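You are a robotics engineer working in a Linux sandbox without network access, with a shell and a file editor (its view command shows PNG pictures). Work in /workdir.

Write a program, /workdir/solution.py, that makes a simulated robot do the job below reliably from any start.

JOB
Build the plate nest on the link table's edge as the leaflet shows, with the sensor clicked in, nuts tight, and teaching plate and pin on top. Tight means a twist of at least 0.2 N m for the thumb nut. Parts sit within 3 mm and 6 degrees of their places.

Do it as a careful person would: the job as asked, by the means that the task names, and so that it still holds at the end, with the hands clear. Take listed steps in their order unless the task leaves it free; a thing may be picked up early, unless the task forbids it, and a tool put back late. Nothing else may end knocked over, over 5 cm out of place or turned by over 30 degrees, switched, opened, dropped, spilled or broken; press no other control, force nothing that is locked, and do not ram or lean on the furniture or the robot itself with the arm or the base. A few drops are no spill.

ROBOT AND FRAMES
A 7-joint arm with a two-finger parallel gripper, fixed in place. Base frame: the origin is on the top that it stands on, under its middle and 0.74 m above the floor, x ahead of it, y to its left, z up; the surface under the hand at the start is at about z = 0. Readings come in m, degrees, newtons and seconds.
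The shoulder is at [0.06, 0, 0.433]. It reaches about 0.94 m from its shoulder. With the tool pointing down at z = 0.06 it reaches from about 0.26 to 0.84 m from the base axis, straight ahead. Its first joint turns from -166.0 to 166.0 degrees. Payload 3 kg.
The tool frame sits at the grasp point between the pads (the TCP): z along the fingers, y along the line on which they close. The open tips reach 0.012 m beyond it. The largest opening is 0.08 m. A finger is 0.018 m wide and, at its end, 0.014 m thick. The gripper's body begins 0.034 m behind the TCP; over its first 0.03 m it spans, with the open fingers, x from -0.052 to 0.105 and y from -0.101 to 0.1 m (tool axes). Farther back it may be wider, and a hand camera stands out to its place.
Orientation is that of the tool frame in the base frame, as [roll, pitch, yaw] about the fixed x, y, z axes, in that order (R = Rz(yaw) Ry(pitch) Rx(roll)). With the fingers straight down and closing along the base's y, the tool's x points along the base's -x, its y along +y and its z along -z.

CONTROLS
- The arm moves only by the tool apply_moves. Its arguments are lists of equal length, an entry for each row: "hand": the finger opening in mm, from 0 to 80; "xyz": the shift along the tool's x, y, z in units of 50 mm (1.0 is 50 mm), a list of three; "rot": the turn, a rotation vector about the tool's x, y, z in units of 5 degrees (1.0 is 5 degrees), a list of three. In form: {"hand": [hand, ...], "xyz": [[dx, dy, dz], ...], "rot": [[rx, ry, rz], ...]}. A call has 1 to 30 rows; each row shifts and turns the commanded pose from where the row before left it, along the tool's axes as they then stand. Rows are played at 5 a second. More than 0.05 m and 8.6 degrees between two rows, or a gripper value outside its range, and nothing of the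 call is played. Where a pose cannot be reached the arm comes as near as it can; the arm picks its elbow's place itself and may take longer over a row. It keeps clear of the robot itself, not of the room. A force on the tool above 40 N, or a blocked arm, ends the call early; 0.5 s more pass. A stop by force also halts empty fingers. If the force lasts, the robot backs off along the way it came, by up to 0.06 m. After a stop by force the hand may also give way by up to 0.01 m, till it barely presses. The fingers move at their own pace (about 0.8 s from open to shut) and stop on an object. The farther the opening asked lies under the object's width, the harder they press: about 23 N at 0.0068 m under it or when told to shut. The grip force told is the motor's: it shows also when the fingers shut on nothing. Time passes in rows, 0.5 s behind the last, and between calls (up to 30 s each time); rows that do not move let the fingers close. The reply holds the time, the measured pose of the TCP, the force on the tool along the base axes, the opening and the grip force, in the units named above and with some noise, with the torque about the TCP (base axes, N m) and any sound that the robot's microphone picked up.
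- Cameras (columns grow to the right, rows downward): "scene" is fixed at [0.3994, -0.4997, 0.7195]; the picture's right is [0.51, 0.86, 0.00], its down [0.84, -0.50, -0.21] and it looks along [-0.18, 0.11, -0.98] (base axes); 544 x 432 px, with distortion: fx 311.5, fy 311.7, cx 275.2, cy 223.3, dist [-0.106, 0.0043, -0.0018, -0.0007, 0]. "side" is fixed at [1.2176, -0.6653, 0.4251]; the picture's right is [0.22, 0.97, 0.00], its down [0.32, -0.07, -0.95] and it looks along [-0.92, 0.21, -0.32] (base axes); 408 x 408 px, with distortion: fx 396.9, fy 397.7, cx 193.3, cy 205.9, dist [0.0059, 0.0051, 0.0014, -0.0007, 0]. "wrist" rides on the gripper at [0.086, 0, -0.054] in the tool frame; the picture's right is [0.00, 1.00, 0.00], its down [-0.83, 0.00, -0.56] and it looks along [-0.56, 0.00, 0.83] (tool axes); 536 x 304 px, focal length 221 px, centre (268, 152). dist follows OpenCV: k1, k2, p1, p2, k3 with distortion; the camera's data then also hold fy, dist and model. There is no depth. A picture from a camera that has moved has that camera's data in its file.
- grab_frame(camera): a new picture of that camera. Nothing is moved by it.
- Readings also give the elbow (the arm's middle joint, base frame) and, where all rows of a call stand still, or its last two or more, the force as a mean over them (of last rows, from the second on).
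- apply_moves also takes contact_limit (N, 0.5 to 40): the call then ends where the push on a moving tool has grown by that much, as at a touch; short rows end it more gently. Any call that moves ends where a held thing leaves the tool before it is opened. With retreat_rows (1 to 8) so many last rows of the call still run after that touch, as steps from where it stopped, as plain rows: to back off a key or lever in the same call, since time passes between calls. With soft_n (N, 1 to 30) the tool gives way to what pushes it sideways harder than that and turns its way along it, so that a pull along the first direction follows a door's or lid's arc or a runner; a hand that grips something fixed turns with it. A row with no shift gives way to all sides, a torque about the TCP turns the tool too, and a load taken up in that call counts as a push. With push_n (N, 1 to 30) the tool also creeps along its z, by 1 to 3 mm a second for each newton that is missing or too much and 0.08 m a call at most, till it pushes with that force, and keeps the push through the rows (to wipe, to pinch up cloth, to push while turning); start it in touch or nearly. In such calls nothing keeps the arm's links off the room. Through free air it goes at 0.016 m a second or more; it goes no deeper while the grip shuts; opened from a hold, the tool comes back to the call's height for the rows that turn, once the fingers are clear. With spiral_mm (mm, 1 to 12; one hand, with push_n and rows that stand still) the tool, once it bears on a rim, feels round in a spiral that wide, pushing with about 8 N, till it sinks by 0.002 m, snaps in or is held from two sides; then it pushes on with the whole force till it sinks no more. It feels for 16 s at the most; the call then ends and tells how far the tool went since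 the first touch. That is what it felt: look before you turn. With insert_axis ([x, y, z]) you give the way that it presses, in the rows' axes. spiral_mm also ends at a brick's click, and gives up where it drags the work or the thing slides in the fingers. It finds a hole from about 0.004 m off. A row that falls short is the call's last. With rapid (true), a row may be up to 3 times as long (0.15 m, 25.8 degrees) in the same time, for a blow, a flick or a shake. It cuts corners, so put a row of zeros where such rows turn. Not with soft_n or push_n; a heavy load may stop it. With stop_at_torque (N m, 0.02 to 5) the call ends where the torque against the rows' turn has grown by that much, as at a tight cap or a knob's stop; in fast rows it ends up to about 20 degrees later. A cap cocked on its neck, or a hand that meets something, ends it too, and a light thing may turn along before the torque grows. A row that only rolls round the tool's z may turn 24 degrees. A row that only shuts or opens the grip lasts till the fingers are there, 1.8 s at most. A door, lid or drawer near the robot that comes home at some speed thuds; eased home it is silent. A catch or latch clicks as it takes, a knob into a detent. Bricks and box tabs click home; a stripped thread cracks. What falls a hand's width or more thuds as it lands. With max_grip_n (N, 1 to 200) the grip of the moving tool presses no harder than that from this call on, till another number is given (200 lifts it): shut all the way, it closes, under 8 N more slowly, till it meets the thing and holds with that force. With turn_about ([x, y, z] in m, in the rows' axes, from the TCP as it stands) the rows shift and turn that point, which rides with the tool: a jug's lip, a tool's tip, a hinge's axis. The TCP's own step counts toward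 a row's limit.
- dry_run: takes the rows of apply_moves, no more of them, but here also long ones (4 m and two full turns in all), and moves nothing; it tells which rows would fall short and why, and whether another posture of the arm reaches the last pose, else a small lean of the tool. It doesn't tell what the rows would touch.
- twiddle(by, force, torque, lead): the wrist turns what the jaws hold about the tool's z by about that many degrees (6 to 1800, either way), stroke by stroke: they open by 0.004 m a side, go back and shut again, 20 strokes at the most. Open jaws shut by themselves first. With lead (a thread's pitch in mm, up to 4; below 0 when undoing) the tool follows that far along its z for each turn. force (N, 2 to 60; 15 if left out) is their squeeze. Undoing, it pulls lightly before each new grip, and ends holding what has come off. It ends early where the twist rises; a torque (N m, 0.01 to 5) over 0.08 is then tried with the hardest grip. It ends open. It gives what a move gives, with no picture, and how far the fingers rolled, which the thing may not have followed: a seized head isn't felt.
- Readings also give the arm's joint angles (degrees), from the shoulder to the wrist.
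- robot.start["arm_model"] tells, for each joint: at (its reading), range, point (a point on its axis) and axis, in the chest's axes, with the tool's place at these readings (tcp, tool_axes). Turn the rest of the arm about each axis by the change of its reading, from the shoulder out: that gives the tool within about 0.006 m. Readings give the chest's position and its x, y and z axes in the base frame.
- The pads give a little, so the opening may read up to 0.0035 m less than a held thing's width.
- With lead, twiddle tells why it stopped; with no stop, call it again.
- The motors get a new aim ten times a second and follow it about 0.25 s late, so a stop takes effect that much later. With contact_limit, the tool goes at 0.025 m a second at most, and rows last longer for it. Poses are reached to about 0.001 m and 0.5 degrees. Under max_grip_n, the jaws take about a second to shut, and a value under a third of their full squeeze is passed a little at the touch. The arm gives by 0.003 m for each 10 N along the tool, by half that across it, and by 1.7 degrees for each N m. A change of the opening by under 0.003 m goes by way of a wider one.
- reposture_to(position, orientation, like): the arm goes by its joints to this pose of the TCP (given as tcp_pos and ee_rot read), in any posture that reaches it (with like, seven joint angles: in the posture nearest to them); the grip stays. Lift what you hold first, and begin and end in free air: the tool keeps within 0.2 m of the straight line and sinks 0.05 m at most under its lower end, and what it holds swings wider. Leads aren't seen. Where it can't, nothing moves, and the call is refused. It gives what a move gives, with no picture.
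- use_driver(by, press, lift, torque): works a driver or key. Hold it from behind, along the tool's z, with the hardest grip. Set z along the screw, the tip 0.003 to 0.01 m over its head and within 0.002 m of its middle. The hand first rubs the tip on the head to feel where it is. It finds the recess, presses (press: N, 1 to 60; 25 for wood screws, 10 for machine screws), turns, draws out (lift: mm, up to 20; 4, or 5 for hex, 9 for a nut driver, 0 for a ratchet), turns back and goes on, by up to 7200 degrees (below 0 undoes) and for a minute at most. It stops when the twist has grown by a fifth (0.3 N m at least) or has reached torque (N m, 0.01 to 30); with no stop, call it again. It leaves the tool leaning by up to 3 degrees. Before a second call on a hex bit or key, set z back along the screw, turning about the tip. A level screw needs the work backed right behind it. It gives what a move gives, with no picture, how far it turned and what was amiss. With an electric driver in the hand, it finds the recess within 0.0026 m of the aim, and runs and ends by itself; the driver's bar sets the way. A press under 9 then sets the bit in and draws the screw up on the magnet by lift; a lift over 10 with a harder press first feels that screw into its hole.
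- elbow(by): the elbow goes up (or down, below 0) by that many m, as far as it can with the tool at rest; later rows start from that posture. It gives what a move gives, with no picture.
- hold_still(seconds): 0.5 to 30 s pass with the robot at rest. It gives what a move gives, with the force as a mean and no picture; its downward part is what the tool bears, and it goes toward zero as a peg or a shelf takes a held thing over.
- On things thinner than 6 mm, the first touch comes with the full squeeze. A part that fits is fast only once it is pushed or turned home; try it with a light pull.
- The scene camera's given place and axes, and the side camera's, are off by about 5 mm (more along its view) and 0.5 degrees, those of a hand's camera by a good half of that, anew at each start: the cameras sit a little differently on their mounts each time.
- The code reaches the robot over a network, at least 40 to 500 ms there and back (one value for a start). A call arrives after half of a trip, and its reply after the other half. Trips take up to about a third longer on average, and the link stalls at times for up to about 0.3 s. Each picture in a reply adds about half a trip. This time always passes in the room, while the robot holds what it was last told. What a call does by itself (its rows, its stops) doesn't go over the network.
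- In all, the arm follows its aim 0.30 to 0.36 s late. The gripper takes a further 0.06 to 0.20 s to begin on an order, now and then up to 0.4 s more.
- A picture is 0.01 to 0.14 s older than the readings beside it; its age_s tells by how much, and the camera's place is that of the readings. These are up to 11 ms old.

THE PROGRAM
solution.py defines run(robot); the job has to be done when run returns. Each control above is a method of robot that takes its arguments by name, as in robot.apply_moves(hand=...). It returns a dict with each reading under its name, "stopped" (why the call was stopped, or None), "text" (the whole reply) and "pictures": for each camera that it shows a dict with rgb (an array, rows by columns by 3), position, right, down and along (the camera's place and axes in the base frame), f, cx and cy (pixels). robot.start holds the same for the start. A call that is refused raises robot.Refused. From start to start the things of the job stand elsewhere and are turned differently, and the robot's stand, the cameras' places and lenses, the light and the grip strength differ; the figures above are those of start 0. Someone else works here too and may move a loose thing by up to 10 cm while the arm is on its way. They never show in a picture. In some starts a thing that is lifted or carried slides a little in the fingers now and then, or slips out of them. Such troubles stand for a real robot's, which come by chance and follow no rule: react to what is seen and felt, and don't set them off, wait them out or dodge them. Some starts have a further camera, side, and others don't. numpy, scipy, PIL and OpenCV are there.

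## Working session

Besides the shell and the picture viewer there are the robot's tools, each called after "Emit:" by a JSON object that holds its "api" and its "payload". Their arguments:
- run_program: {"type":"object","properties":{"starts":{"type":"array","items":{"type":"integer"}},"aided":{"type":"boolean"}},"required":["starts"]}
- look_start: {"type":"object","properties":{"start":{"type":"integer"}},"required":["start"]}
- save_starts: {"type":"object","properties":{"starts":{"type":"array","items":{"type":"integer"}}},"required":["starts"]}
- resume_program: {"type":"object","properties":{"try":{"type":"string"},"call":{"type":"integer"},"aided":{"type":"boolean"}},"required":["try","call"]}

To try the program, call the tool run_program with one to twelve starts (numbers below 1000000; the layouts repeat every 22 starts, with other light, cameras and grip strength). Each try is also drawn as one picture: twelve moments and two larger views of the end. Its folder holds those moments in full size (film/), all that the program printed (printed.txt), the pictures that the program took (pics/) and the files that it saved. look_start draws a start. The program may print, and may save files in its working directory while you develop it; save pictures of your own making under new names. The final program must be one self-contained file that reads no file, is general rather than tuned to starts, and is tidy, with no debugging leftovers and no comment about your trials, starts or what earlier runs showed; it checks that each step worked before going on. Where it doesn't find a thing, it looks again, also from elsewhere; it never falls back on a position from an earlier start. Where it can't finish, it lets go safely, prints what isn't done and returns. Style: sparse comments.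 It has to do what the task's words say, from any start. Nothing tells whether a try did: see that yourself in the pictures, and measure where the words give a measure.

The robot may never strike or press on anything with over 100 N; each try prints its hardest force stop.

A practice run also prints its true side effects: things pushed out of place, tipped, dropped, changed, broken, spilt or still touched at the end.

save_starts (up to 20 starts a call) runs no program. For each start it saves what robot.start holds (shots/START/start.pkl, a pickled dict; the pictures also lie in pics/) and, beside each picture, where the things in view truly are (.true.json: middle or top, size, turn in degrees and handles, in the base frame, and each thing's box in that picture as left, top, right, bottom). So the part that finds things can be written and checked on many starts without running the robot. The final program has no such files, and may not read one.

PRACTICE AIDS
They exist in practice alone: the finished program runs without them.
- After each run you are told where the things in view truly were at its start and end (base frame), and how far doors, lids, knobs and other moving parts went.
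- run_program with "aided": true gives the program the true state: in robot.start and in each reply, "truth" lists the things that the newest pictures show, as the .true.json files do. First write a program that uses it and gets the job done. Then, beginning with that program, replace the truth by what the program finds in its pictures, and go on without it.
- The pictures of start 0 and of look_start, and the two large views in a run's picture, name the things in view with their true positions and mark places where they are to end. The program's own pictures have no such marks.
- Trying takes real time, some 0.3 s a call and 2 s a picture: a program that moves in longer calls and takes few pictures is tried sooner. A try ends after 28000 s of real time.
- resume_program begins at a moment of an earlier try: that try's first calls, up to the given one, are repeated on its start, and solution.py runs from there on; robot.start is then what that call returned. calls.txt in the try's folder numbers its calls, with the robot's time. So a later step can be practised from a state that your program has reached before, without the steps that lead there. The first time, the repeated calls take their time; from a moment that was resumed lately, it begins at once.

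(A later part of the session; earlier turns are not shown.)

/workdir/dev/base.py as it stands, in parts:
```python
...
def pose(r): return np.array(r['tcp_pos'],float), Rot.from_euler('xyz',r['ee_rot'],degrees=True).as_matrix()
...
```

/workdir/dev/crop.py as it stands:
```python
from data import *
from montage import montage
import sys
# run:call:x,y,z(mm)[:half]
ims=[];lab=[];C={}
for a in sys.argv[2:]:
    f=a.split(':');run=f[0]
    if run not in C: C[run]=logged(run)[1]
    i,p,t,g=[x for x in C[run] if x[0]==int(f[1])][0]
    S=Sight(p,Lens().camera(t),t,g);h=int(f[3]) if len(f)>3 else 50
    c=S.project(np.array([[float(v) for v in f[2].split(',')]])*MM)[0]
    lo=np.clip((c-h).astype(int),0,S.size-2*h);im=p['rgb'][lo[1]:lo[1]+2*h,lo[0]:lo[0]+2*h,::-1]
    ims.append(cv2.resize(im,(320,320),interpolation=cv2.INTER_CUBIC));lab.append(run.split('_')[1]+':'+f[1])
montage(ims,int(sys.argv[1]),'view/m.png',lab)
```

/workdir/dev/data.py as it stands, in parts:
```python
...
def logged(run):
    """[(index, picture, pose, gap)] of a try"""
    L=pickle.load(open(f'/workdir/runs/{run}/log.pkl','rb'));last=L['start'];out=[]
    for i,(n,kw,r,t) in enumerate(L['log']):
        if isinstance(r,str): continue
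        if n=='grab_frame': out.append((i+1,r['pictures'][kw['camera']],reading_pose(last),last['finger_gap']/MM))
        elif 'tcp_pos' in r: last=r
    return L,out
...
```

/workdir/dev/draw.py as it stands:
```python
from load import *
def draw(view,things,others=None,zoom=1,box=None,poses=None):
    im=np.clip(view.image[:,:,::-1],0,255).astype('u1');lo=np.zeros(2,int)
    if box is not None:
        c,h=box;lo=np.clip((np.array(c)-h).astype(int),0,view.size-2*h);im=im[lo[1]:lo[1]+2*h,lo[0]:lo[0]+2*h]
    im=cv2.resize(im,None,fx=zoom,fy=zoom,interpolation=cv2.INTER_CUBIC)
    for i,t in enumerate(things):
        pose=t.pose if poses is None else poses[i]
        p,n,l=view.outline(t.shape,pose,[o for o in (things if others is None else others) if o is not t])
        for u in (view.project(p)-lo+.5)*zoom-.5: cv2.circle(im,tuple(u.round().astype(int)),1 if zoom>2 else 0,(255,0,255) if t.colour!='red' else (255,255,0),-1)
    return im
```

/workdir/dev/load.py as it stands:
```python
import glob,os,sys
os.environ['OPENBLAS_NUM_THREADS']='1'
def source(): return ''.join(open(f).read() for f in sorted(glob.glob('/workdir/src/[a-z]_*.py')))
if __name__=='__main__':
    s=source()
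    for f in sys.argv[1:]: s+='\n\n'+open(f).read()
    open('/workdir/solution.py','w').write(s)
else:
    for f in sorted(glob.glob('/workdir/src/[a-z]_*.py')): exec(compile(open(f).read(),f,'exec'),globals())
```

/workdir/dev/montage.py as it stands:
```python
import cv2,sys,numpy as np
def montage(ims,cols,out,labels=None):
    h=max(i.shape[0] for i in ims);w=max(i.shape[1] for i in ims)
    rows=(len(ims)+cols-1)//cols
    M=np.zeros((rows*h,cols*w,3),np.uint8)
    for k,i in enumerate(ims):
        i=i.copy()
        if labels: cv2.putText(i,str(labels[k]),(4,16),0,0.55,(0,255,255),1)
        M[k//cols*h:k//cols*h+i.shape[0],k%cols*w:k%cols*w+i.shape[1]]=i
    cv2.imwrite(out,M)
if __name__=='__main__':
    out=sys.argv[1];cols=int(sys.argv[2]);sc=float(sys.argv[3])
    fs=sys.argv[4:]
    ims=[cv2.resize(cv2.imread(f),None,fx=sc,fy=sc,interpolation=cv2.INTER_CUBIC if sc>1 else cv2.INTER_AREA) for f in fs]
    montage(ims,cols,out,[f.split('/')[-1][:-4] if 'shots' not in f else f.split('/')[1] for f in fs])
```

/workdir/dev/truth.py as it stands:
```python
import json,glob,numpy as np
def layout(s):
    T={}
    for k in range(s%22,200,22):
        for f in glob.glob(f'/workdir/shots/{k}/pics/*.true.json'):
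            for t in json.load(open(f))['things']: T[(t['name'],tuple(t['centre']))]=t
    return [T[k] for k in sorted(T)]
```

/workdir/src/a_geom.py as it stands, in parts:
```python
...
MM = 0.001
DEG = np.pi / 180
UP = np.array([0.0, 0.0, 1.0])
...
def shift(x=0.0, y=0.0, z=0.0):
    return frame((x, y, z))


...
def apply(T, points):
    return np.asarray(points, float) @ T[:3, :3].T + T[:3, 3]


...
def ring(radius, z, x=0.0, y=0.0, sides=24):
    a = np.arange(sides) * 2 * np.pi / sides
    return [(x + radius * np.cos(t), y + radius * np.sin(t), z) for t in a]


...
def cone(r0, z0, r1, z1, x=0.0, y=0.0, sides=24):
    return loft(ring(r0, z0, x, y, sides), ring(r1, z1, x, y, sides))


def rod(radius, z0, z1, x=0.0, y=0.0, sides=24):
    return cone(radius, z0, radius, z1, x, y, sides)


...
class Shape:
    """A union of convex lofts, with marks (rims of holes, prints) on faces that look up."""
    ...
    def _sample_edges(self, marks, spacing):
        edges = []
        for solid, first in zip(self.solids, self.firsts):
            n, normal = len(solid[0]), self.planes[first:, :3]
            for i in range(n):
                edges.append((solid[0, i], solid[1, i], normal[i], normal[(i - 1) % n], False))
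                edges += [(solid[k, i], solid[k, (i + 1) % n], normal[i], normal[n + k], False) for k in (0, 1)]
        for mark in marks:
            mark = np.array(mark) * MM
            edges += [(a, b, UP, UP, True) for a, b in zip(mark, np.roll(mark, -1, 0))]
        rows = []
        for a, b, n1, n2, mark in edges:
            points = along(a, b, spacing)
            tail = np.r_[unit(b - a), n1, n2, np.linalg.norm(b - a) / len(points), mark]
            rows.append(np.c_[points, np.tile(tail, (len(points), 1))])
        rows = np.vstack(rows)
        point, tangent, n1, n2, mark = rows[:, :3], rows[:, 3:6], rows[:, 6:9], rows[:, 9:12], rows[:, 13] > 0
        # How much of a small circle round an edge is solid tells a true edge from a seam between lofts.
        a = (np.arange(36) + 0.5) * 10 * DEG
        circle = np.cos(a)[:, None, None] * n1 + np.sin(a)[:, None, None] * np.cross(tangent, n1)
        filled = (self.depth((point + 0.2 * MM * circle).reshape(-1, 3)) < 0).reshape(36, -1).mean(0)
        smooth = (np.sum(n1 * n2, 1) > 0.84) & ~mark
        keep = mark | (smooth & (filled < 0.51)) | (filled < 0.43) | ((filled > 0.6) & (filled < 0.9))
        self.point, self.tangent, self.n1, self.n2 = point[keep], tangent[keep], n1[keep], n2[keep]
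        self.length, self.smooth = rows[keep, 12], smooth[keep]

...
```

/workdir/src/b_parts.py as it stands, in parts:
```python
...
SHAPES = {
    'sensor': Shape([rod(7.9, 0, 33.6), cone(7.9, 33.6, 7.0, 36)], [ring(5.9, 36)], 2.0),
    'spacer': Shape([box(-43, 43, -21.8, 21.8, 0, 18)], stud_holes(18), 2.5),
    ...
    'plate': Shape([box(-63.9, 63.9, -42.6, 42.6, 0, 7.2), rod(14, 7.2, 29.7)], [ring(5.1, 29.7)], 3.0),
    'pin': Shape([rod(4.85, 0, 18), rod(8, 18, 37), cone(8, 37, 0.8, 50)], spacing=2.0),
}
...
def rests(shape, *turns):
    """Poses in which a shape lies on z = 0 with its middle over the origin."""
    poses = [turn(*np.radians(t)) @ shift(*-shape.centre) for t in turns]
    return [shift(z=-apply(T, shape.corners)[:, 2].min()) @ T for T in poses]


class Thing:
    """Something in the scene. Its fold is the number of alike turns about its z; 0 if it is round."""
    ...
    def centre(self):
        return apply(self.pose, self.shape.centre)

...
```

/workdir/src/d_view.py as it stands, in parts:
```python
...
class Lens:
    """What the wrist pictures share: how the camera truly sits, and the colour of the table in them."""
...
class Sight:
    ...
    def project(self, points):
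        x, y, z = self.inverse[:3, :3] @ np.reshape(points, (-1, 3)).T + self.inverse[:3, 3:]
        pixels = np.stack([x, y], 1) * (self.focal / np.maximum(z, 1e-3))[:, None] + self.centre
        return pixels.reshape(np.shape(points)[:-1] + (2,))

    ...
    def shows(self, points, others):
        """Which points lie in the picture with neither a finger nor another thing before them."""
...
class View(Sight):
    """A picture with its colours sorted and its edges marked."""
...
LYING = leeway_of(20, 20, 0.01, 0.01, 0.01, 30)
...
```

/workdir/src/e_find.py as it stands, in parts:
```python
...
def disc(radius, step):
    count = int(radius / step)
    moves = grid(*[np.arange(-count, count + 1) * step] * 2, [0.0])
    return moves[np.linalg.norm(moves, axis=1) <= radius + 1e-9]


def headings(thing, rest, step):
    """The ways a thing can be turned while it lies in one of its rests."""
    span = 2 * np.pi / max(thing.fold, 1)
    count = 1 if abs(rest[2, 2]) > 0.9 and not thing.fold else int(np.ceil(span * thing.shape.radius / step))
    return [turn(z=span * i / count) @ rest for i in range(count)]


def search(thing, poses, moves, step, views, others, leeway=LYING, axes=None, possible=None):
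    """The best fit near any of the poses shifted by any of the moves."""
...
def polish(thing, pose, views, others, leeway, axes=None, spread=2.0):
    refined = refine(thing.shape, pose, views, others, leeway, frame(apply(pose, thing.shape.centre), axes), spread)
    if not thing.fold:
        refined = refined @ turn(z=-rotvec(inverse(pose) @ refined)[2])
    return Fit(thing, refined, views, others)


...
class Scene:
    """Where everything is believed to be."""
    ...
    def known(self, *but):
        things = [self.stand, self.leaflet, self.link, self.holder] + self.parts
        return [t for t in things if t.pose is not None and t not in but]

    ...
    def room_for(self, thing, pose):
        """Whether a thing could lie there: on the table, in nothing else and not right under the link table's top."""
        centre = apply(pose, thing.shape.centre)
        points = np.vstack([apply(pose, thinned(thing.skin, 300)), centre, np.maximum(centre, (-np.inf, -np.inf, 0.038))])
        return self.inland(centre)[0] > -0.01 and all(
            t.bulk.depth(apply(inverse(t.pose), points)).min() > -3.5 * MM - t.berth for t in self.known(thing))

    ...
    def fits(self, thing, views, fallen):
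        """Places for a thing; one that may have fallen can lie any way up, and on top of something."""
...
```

View /workdir/view/m.png

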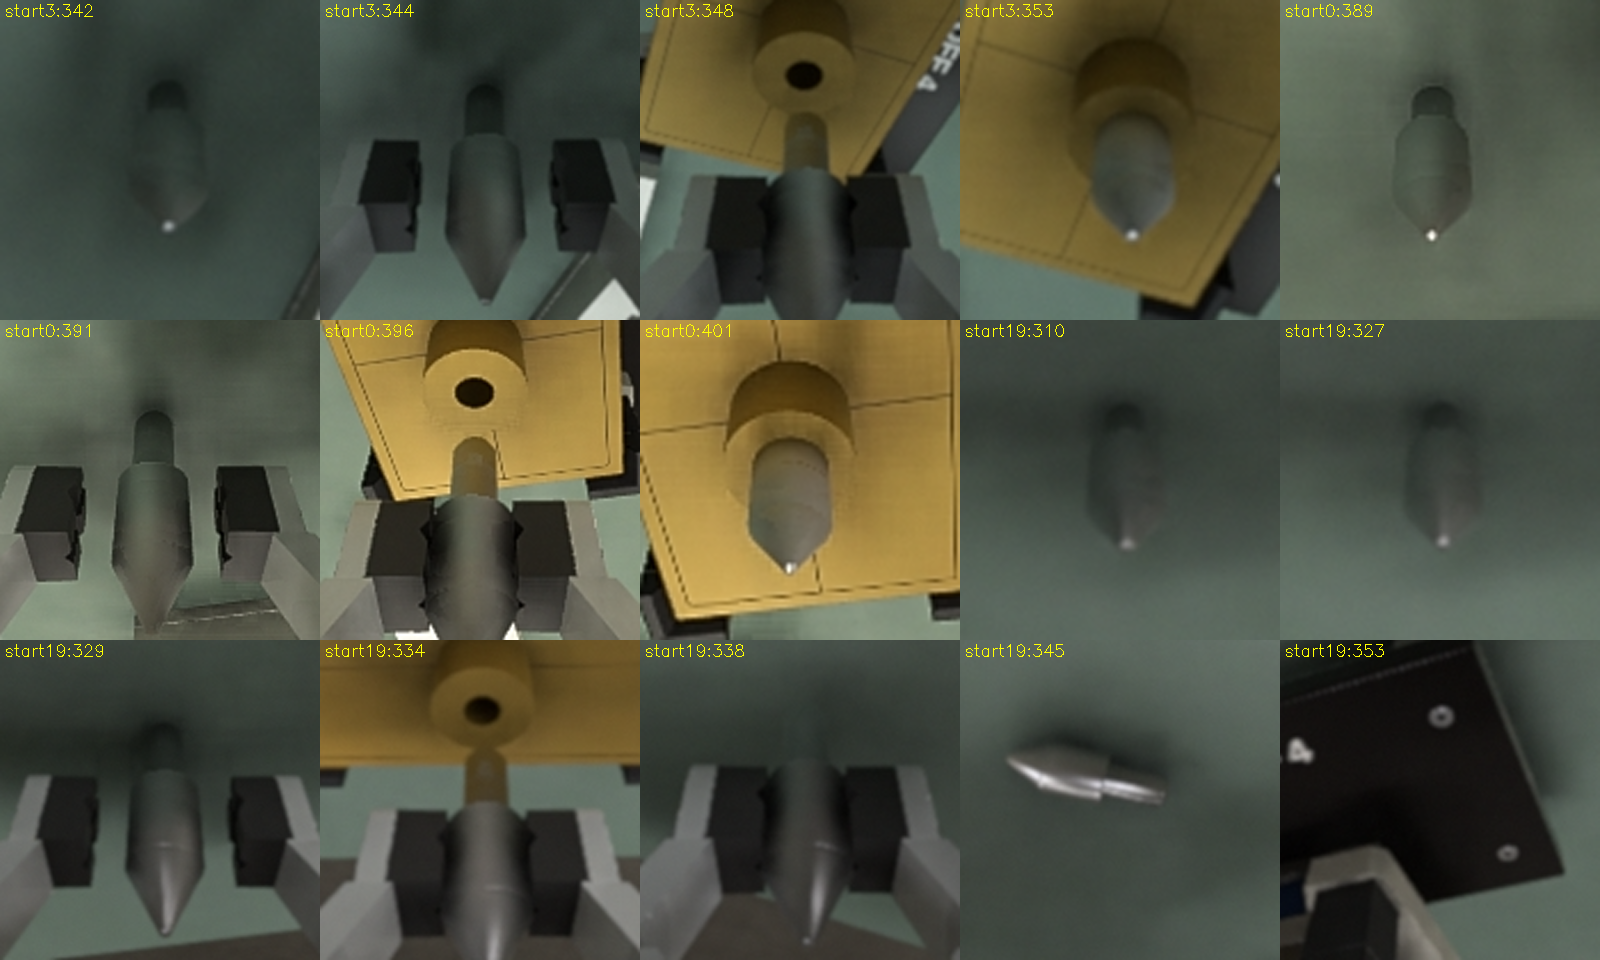

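```bash
cd /workdir && grep -h -A6 "OUT\|slid" runs/017_start9/notes.txt runs/017_start3/notes.txt runs/017_start19/notes.txt | grep -v "turn \|pin" | cut -c1-170 | head -40; grep -h "STOP.*40 N" -B4 -A3 runs/017_start3/notes.txt | cut -c1-170; grep -h "spacer" runs/017_start3/notes.txt | cut -c1-170; python3 dev/crop.py 4 017_start0:29:728,-307,18:30 017_start0:31:728,-307,18:60 017_start0:38:299,-349,90:60 017_start0:43:300,-350,63:30 017_start19:35:350,-400,63:30 017_start19:40:350,-400,63:60 017_start19:386:94,-600,25:60 017_start9:65:727,-137,5:140
```

```text
[36] OUT spacer inf None [-0.1125  0.      0.    ]
[39] hover spacer e0.66 c0.97 px614 at [ 822.8 -322.6   -0. ] up1.00 [-0.3 -1.6 -0. ]
[42] STOP apply_moves stopped in row 7: the force on the tool changed by as much as was asked; the commanded pose now lies on the row's line, as far along as the 
[43] slid [ 0.4 -0.2  0.5] [-99.1  -0.4  -0.1] [-112.    0.    0.]
[46] hover spacer e0.65 c0.97 px586 at [ 726.2 -324.2   -0. ] up1.00 [ 2.5 -1.2 -0. ]
[46] PLAN spacer 0.8 (180, 0, 0)
[49] hover spacer e0.74 c0.98 px610 at [ 726.5 -324.3   -0. ] up1.00 [ 0.3 -0.1 -0. ]
[51] at spacer e0.68 c0.95 px1413 at [ 7.271e+02 -3.242e+02 -3.000e-01] up1.00 [ 0.5  0.1 -0.3]
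[52] gap 43.5 40.9
[56] grip  e0.57 c0.97 px778 at [ 600.7 -105.8  112. ] up1.00 [0.0, -0.1, -0.0, 0.4, -0.0, -0.5] loose e0.57 [0.0, -0.1, -0.0, 0.3, -0.1, -0.5]
--
[40] OUT first black guide 1.8 (270, 20, 0) None
[43] hover first black guide e0.56 c0.98 px370 at [374.6 463.2   0. ] up1.00 [0.3 0.2 0. ]
[45] at first black guide e0.52 c0.98 px1063 at [374.6 463.2  -0.7] up1.00 [-0.1  0.1 -0.7]
[46] gap 21.5 43.9
[51] grip  e0.46 c0.98 px667 at [477.9 159.2  28.3] up1.00 [0.1, 0.3, -0.0, -0.2, -0.1, -0.6] loose e0.46 [0.1, 0.3, -0.1, -0.2, -0.8, -0.5]
[53] STOP apply_moves stopped in row 8: the force on the tool changed by as much as was asked; the commanded pose now lies on the row's line, as far along as the 
[53] down [ 0.1  0.1 -0.4]
--
--
--
--
[76] spacer e0.79 c0.98 px1237 at [492.4 296.2  -0. ] up1.00
[76] PLAN spacer 0.6 (180, 0, 0)
[79] hover spacer e0.73 c0.98 px599 at [492.4 296.2  -0. ] up1.00 [-0. -0. -0.]
[81] at spacer e0.69 c0.98 px1406 at [492.1 296.2  -0.5] up1.00 [-0.3 -0.  -0.5]
[82] STOP apply_moves stopped in row 1: the force on the tool passed its limit at 40 N (the readings are from after the stop); the commanded pose is now the measu
[82] TROUBLE the arm was stopped on its way
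[84] PLAN spacer 0.6 (180, 0, 0)
[88] hover spacer e0.78 c0.98 px606 at [494.4 296.3  -0. ] up1.00 [ 2.   0.2 -0. ]
[36] spacer e0.60 c0.97 px920 at [401.5 273.9   0. ] up1.00
[70] PLAN spacer 0.6 (180, 0, 0)
[73] hover spacer e0.00 c0.00 px597 at [395.4 269.3   0. ] up1.00 [-6.1 -4.6 -0. ]
[73] TROUBLE the spacer is not where it was
[73] spacer e0.80 c0.98 px742 at [492.3 296.2  -0. ] up1.00
[76] spacer e0.79 c0.98 px1237 at [492.4 296.2  -0. ] up1.00
[76] PLAN spacer 0.6 (180, 0, 0)
[79] hover spacer e0.73 c0.98 px599 at [492.4 296.2  -0. ] up1.00 [-0. -0. -0.]
[81] at spacer e0.69 c0.98 px1406 at [492.1 296.2  -0.5] up1.00 [-0.3 -0.  -0.5]
[84] PLAN spacer 0.6 (180, 0, 0)
[88] hover spacer e0.78 c0.98 px606 at [494.4 296.3  -0. ] up1.00 [ 2.   0.2 -0. ]
[90] at spacer e0.72 c0.98 px1399 at [494.1 296.5  -0.6] up1.00 [-0.2  0.2 -0.6]
[100] seat spacer e0.66 c0.97 px483 at [299.3 449.7  51.6] up1.00 [-0.4 -0.4 -0.2] 0.2
```

View /workdir/view/m.png

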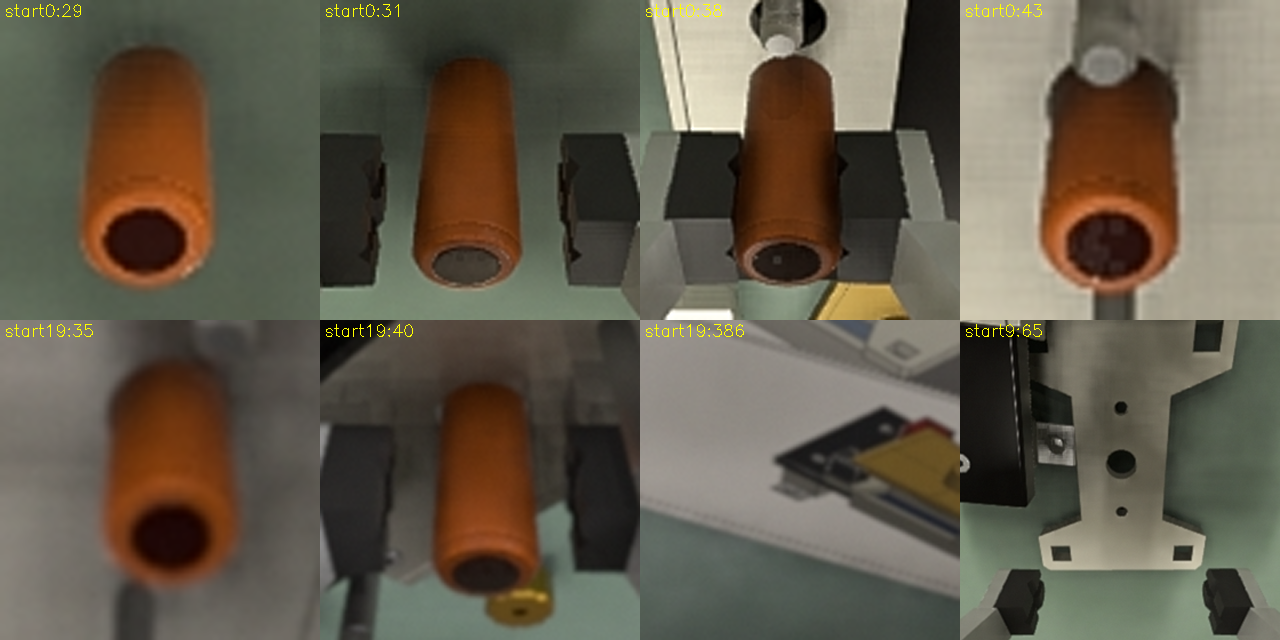

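```bash
cd /workdir && cat >> dev/data.py <<'E'
import re
np.set_printoptions(suppress=True,linewidth=200)
_LOG={}
def view_of(run,call):
    """a View of a logged picture, with the run's calibration"""
    if run not in _LOG:
        L,P=logged(run);lens=Lens()
        m=re.search(r'mount \[(.*?)\] \[(.*?)\]',open(f'/workdir/runs/{run}/notes.txt').read())
        if m: lens.mount=np.r_[np.array(m[1].split(),float)*MM,np.array(m[2].split(),float)*DEG]
        for i,p,t,g in P[:6]: View(p,lens,t,g)
        _LOG[run]=({i:(p,t,g) for i,p,t,g in P},lens)
    P,lens=_LOG[run];p,t,g=P[call]
    return View(p,lens,t,g)
def state_of(run,call):
    n=max(k for k in [int(f.split('state')[1][:-4]) for f in glob.glob(f'/workdir/runs/{run}/state*.pkl')] if k<=call)
    st=pickle.load(open(f'/workdir/runs/{run}/state{n}.pkl','rb'));s=Scene()
    for t in [s.link,s.leaflet,s.holder]+s.parts: t.pose,t.grip,t.seated=st['things'][t.name]
    s.table=st['table'];return s
E
cat > dev/t10.py <<'E'
from data import *
from draw import draw
from montage import montage
ims=[]
for run,call,name,pos,h in [('017_start0',389,'pin',(397.9,-444.1,0),35),('017_start0',391,'pin',(397.9,-444.1,0),70),('017_start0',401,'pin',(300.2,-350.6,111),35),('017_start3',344,'pin',(482.8,651.5,0),70),
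   ('017_start0',29,'sensor',(728.1,-307.4,0),28),('017_start0',31,'sensor',(728.1,-307.4,0),56),('017_start0',43,'sensor',(300,-350,44.9),28),('017_start19',35,'sensor',(350,-400,44.9),28)]:
    v=view_of(run,call);sc=state_of(run,call);p=[p for p in sc.parts if p.name==name][0];p.pose=shift(*np.array(pos)*MM)
    z=420//(2*h);ims.append(cv2.resize(draw(v,[p],sc.known(),z+1,(v.project(p.centre[None])[0],h)),(420,420)))
montage([np.clip(i*1.5,0,255).astype('u1') for i in ims],4,'view/m.png')
E
python3 dev/t10.py
```

```text
(no output)
```

View /workdir/view/m.png

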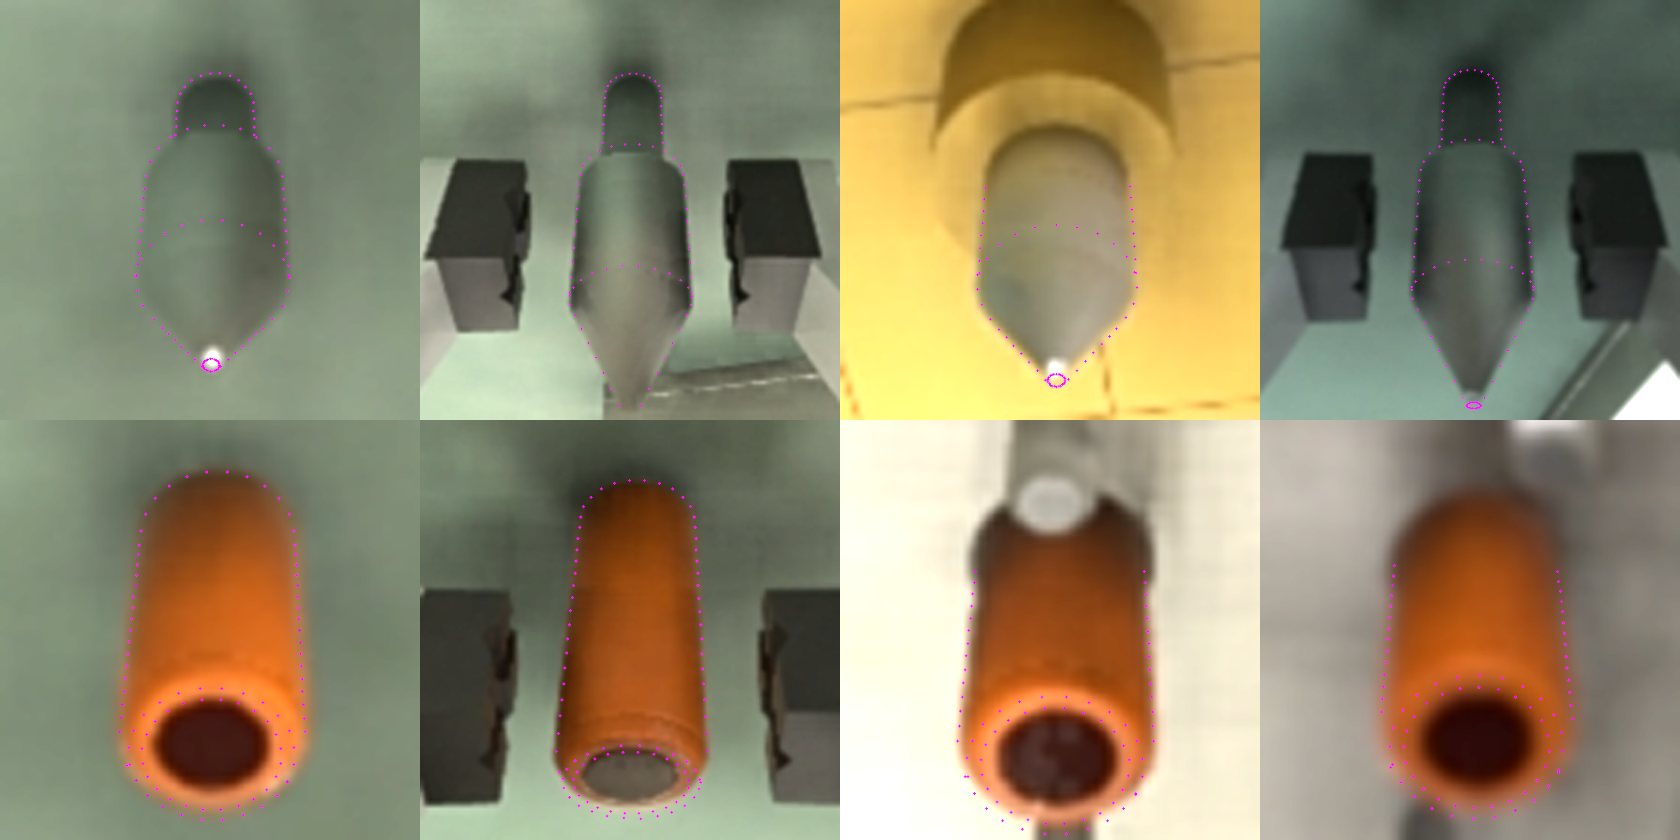

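```bash
cd /workdir && python3 - <<'E'
p='src/a_geom.py';s=open(p).read()
old=s[s.index("        edges = []\n        for solid, first"):s.index("        for mark in marks:")]
new='''        faces = collections.defaultdict(list)
        for solid, first in zip(self.solids, self.firsts):
            n, normal, corner = len(solid[0]), self.planes[first:, :3], lambda k, i: tuple(solid[k, i % n].round(6))
            for i in range(n):
                faces[frozenset((corner(0, i), corner(1, i)))] += normal[i], normal[(i - 1) % n]
                for k in (0, 1):
                    faces[frozenset((corner(k, i), corner(k, i + 1)))] += normal[i], normal[n + k]
        outer = {ends: [n for n in normals if min(n @ m for m in normals) > -0.999] for ends, normals in faces.items()}
        edges = [(*np.array(sorted(ends)), *normals[:2], False) for ends, normals in outer.items() if len(normals) > 1]
'''
s=s.replace(old,new)
open(p,'w').write(s)
E
cat > dev/t10.py <<'E'
from data import *
import re
def cases(name):
    out=[]
    for run in ('017_start0','017_start3','017_start9','017_start19'):
        N=open(f'runs/{run}/notes.txt').read()
        m=re.findall(r'\[(\d+)\] hover '+name+r' .*\n\[(\d+)\] at '+name+r' e\S+ c\S+ px\S+ at \[(.*?)\]',N)
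        if m:
            h,a,pos=m[0];pos=np.array(pos.split(),float)*MM;pos[2]=0
            out.append(([view_of(run,int(h)),view_of(run,int(a))],shift(*pos)))
    return out
def fit(name,make,x,col):
    C=cases(name)
    def f(x):
        t=Thing(name,make(*x),col,0);return [polish(t,T,V,[],LYING).edge for V,T in C]
    best=sum(f(x));print(name,np.round(f(x),2))
    for step in (.5,.25,.25):
        for i in range(len(x)):
            for d in (step,-step):
                while True:
                    y=list(x);y[i]+=d;v=sum(f(y))
                    if v<=best+1e-3: break
                    best,x=v,y
        print(np.round(x,2),np.round(f(x),2),flush=True)
import sys
if sys.argv[1]=='s': fit('sensor',lambda r,a,b,h,l,hl:Shape([rod(r,0,a),cone(r,a,b,h)],[ring(l,hl)],2.),[7.9,34,6.8,35.5,5,35.5],'orange')
else: fit('pin',lambda r,a,R,b,t,h:Shape([rod(r,0,a),rod(R,a,b),cone(R,b,t,h)],spacing=2.),[4.85,19,7.9,37,.8,49.4],'steel')
E
python3 dev/t10.py s & python3 dev/t10.py p; wait
```

```text
pin [0.62 0.58 0.45]
[ 4.85 18.5   7.9  37.5   0.8  49.4 ] [0.62 0.58 0.48]
sensor [0.5  0.25 0.45 0.19]
[ 7.4 34.5  6.8 35.5  4.5 35.5] [0.39 0.33 0.47 0.23]
[ 4.85 18.75  7.9  37.5   0.8  49.4 ] [0.63 0.6  0.48]
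[ 4.85 18.75  7.9  37.5   0.8  49.4 ] [0.63 0.6  0.48]
[ 7.65 34.75  6.8  35.    4.75 35.25] [0.55 0.25 0.57 0.23]
[ 7.65 35.    6.8  35.    4.75 35.25] [0.54 0.47 0.56 0.42]
```

```bash
cd /workdir && cat > dev/t11.py <<'E'
from data import *
from draw import draw
from montage import montage
ims=[];lab=[]
t=Thing('sensor',Shape([rod(7.8,0,34),cone(7.8,34,6.9,35)],[ring(4.8,35.3)],1.),'orange',0)
for run in ('017_start0','017_start3','017_start9','017_start19'):
    N=open(f'runs/{run}/notes.txt').read()
    h,a,pos=re.findall(r'\[(\d+)\] hover sensor .*\n\[(\d+)\] at sensor e\S+ c\S+ px\S+ at \[(.*?)\]',N)[0];pos=np.array(pos.split(),float)*MM;pos[2]=0
    V=[view_of(run,int(h)),view_of(run,int(a))]
    f=search(t,[shift(*pos)],disc(3*MM,.5*MM),1*MM,V,[]);t.pose=f.pose;print(f,pos/MM)
    for v,h in zip(V,(24,52)):
        ims.append(cv2.resize(draw(v,[t],[],420//(2*h)+1,(v.project(t.centre[None]+.004*UP)[0],h)),(420,420)));lab.append(run)
montage([np.clip(i*1.3,0,255).astype('u1') for i in ims],4,'view/m.png',lab)
E
python3 dev/t11.py
```

```text
e0.51 c0.93 px647 at [ 727.8 -307.2    0. ] up1.00 [ 728.1 -307.5    0. ]
e0.30 c0.26 px633 at [317.9 594.6  -0. ] up1.00 [318. 594.   0.]
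e0.54 c0.92 px652 at [310.1  59.1  -0. ] up1.00 [308.9  59.2   0. ]
e0.24 c0.14 px635 at [ 328.1 -262.4   -0. ] up1.00 [ 328.3 -263.1    0. ]
```

View /workdir/view/m.png

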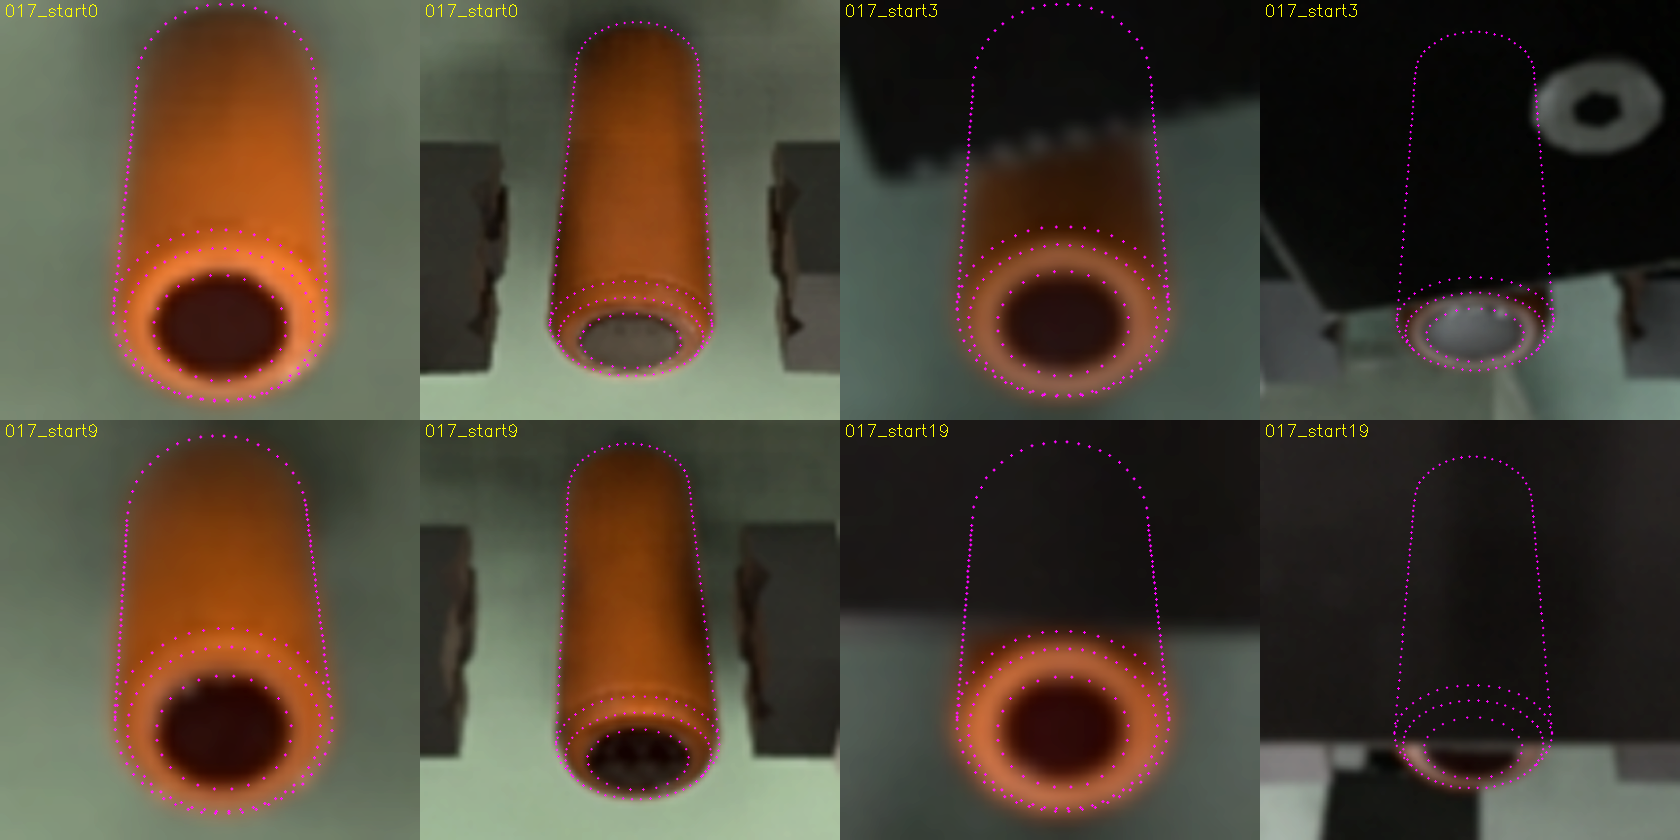

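```bash
cd /workdir && python3 - <<'E'
p='src/b_parts.py';s=open(p).read()
s=s.replace("Shape([rod(7.9, 0, 33.6), cone(7.9, 33.6, 7.0, 36)], [ring(5.9, 36)], 2.0)","Shape([rod(7.8, 0, 34.7)], [ring(4.8, 35.3)], 2.0)")
s=s.replace("Shape([rod(4.85, 0, 18), rod(8, 18, 37), cone(8, 37, 0.8, 50)], spacing=2.0)","Shape([rod(4.85, 0, 18.8), rod(7.9, 18.8, 37.5), cone(7.9, 37.5, 0.8, 49.4)], spacing=2.0)")
open(p,'w').write(s)
E
cat > dev/t10.py <<'E'
from data import *
from draw import draw
from montage import montage
import time
run='017_start19';sc=state_of(run,346);p=sc.parts[-1];p.pose=None
calls=[c for c in _LOG.get(run,(0,)) and [] ] or [i for i,*_ in logged(run)[1] if 345<=i<=400]
V={c:view_of(run,c) for c in calls}
true=np.array([.526,-.386,.008])
ims=[];lab=[]
for c,v in V.items():
    if v.shows(true[None],sc.known())[0]:
        poses=[shift(*true*(1,1,0))@q for q in headings(p,p.rests[1],3*MM)]
        f=search(p,poses,disc(6*MM,1.5*MM),1.5*MM,[v],sc.known());print(c,round(np.linalg.norm(v.eye-true),2),f,f.pose[:3,2].round(2))
        h=int(v.focal*.04/apply(v.inverse,true)[2]);ims.append(cv2.resize(draw(v,[p],[],6,(v.project(true[None])[0],h),[f.pose]),(300,300)));lab.append(c)
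montage([np.clip(i*1.3,0,255).astype('u1') for i in ims],5,'view/m.png',lab)
for cs in (calls[:1],calls[:4],calls[:12]):
    t0=time.time();F=sorted(sc.fits(p,[V[c] for c in cs],True),key=lambda f:-f.score);print(cs,round(time.time()-t0))
    for f in [f for f in F if sc.room_for(p,f.pose)][:6]: print('   ',f,np.linalg.norm(apply(f.pose,p.shape.centre)-true)<.01)
E
python3 dev/t10.py
```

```text
Traceback (most recent call last):
  File "/workdir/dev/t10.py", line 6, in <module>
    calls=[c for c in _LOG.get(run,(0,)) and [] ] or [i for i,*_ in logged(run)[1] if 345<=i<=400]
                      ^^^^
NameError: name '_LOG' is not defined
```

View /workdir/view/m.png

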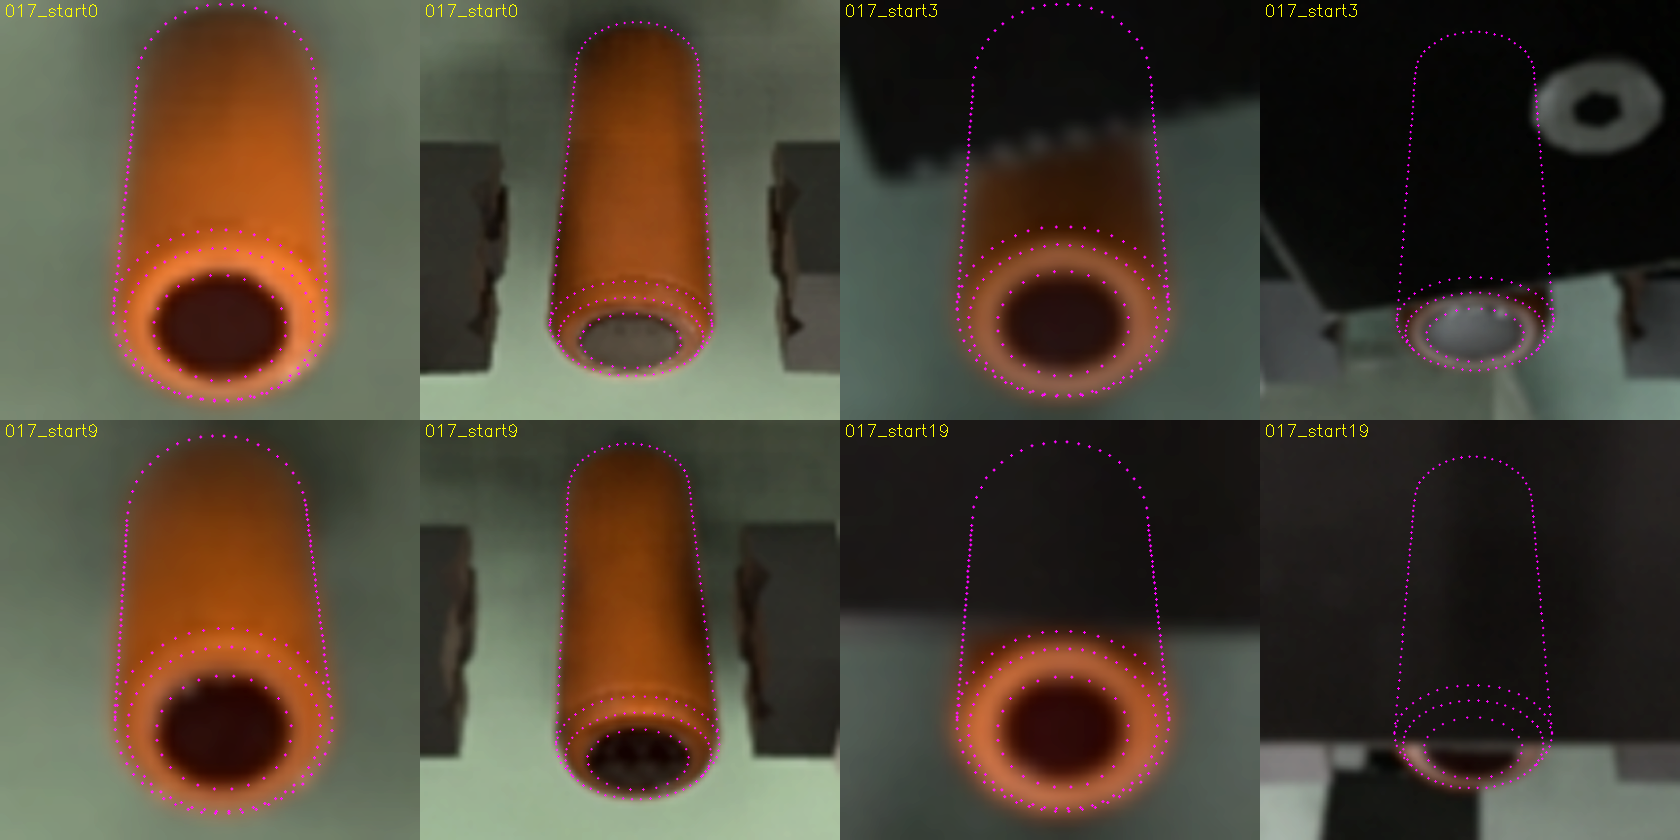

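```bash
cd /workdir && sed -i 's/^calls=.*/calls=[i for i,*_ in logged(run)[1] if 345<=i<=400]/' dev/t10.py && python3 dev/t10.py
```

```text
345 0.16 e0.26 c0.78 px198 at [ 507.7 -401.7    7.9] up-0.00 [ 0.81  0.59 -0.  ]
357 0.19 e0.20 c0.86 px154 at [ 542.8 -373.7    7.9] up-0.00 [-0.66 -0.75 -0.  ]
361 0.47 e0.15 c0.91 px98 at [ 511.5 -410.4    7.9] up-0.00 [ 0.59  0.81 -0.  ]
363 0.48 e0.13 c0.83 px90 at [ 514.  -410.6    7.9] up-0.00 [ 0.63  0.78 -0.  ]
372 0.53 e0.21 c0.88 px97 at [ 510.7 -407.1    7.9] up0.00 [0.76 0.65 0.  ]
[345] 5
    e0.23 c0.79 px211 at [ 511.3 -406.5    7.9] up-0.00 True
    e0.21 c0.78 px210 at [ 511.3 -406.7    7.9] up0.00 True
    e0.17 c0.80 px209 at [ 510.4 -405.6    7.9] up-0.00 True
    e0.16 c0.83 px47 at [ 373.5 -378.7    7.9] up-0.00 False
    e0.16 c0.78 px50 at [ 328.9 -262.3    7.9] up-0.00 False
    e0.10 c0.81 px61 at [ 413.1 -212.3    7.9] up-0.00 False
[345, 349, 353, 357] 9
    e0.16 c0.84 px341 at [ 543.9 -374.     7.9] up-0.00 True
    e0.16 c0.83 px47 at [ 373.5 -378.7    7.9] up-0.00 False
    e0.10 c0.90 px223 at [ 312.6 -335.8   52.8] up-0.00 False
    e0.14 c0.74 px370 at [ 503.8 -396.8    7.9] up-0.00 True
    e0.15 c0.69 px158 at [ 244.6 -473.8    7.9] up-0.00 False
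    e0.12 c0.67 px348 at [ 378.1 -325.2    7.9] up0.00 False
[345, 349, 353, 357, 359, 361, 363, 365, 367, 369, 372, 375] 18
    e0.15 c0.86 px419 at [ 544.3 -373.9    7.9] up-0.00 True
    e0.17 c0.78 px183 at [ 337.9 -335.6   52.8] up-0.00 False
    e0.17 c0.71 px82 at [  85.8 -499.3    7.9] up0.00 False
    e0.17 c0.68 px70 at [  90.2 -570.1    7.9] up0.00 False
    e0.10 c0.87 px157 at [  98.4 -523.4    0. ] up1.00 False
    e0.08 c0.91 px263 at [ 267.6 -342.5   52.8] up-0.00 False
```

View /workdir/view/m.png

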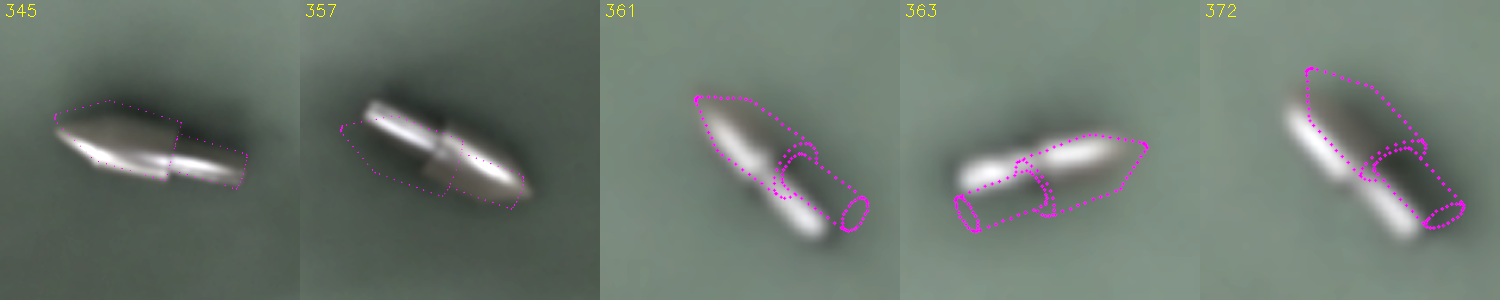

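```bash
cd /workdir && cat > dev/t11.py <<'E'
from data import *
from montage import montage
A=[];B=[];lab=[]
for run,c,pos in [('017_start19',345,(526,-386,8)),('017_start19',357,(526,-386,8)),('017_start19',361,(526,-386,8)),('017_start19',310,(475,-270,25)),('017_start19',329,(475,-270,25)),('017_start19',334,(350,-400,170)),('017_start3',342,(483,651,25)),('017_start0',389,(398,-444,25))]:
    v=view_of(run,c);P=np.array(pos)*MM;h=int(v.focal*.035/apply(v.inverse,P)[2]);u=v.project(P[None])[0]
    lo=np.clip((u-h).astype(int),0,v.size-2*h);im=v.image[lo[1]:lo[1]+2*h,lo[0]:lo[0]+2*h]
    l=np.log(im+6);g=(l[...,0]+l[...,2])/2-l[...,1];g=g-np.median(g)
    r=lambda x:cv2.resize(x,(200,200),interpolation=cv2.INTER_CUBIC)
    A.append(r(np.clip(im[...,::-1]*1.4,0,255).astype('u1')));B.append(r(cv2.cvtColor(np.clip(90+g*900,0,255).astype('u1'),cv2.COLOR_GRAY2BGR)));lab.append(c)
montage(A+B,8,'view/m.png',lab*2)
E
python3 dev/t11.py
```

```text
(no output)
```

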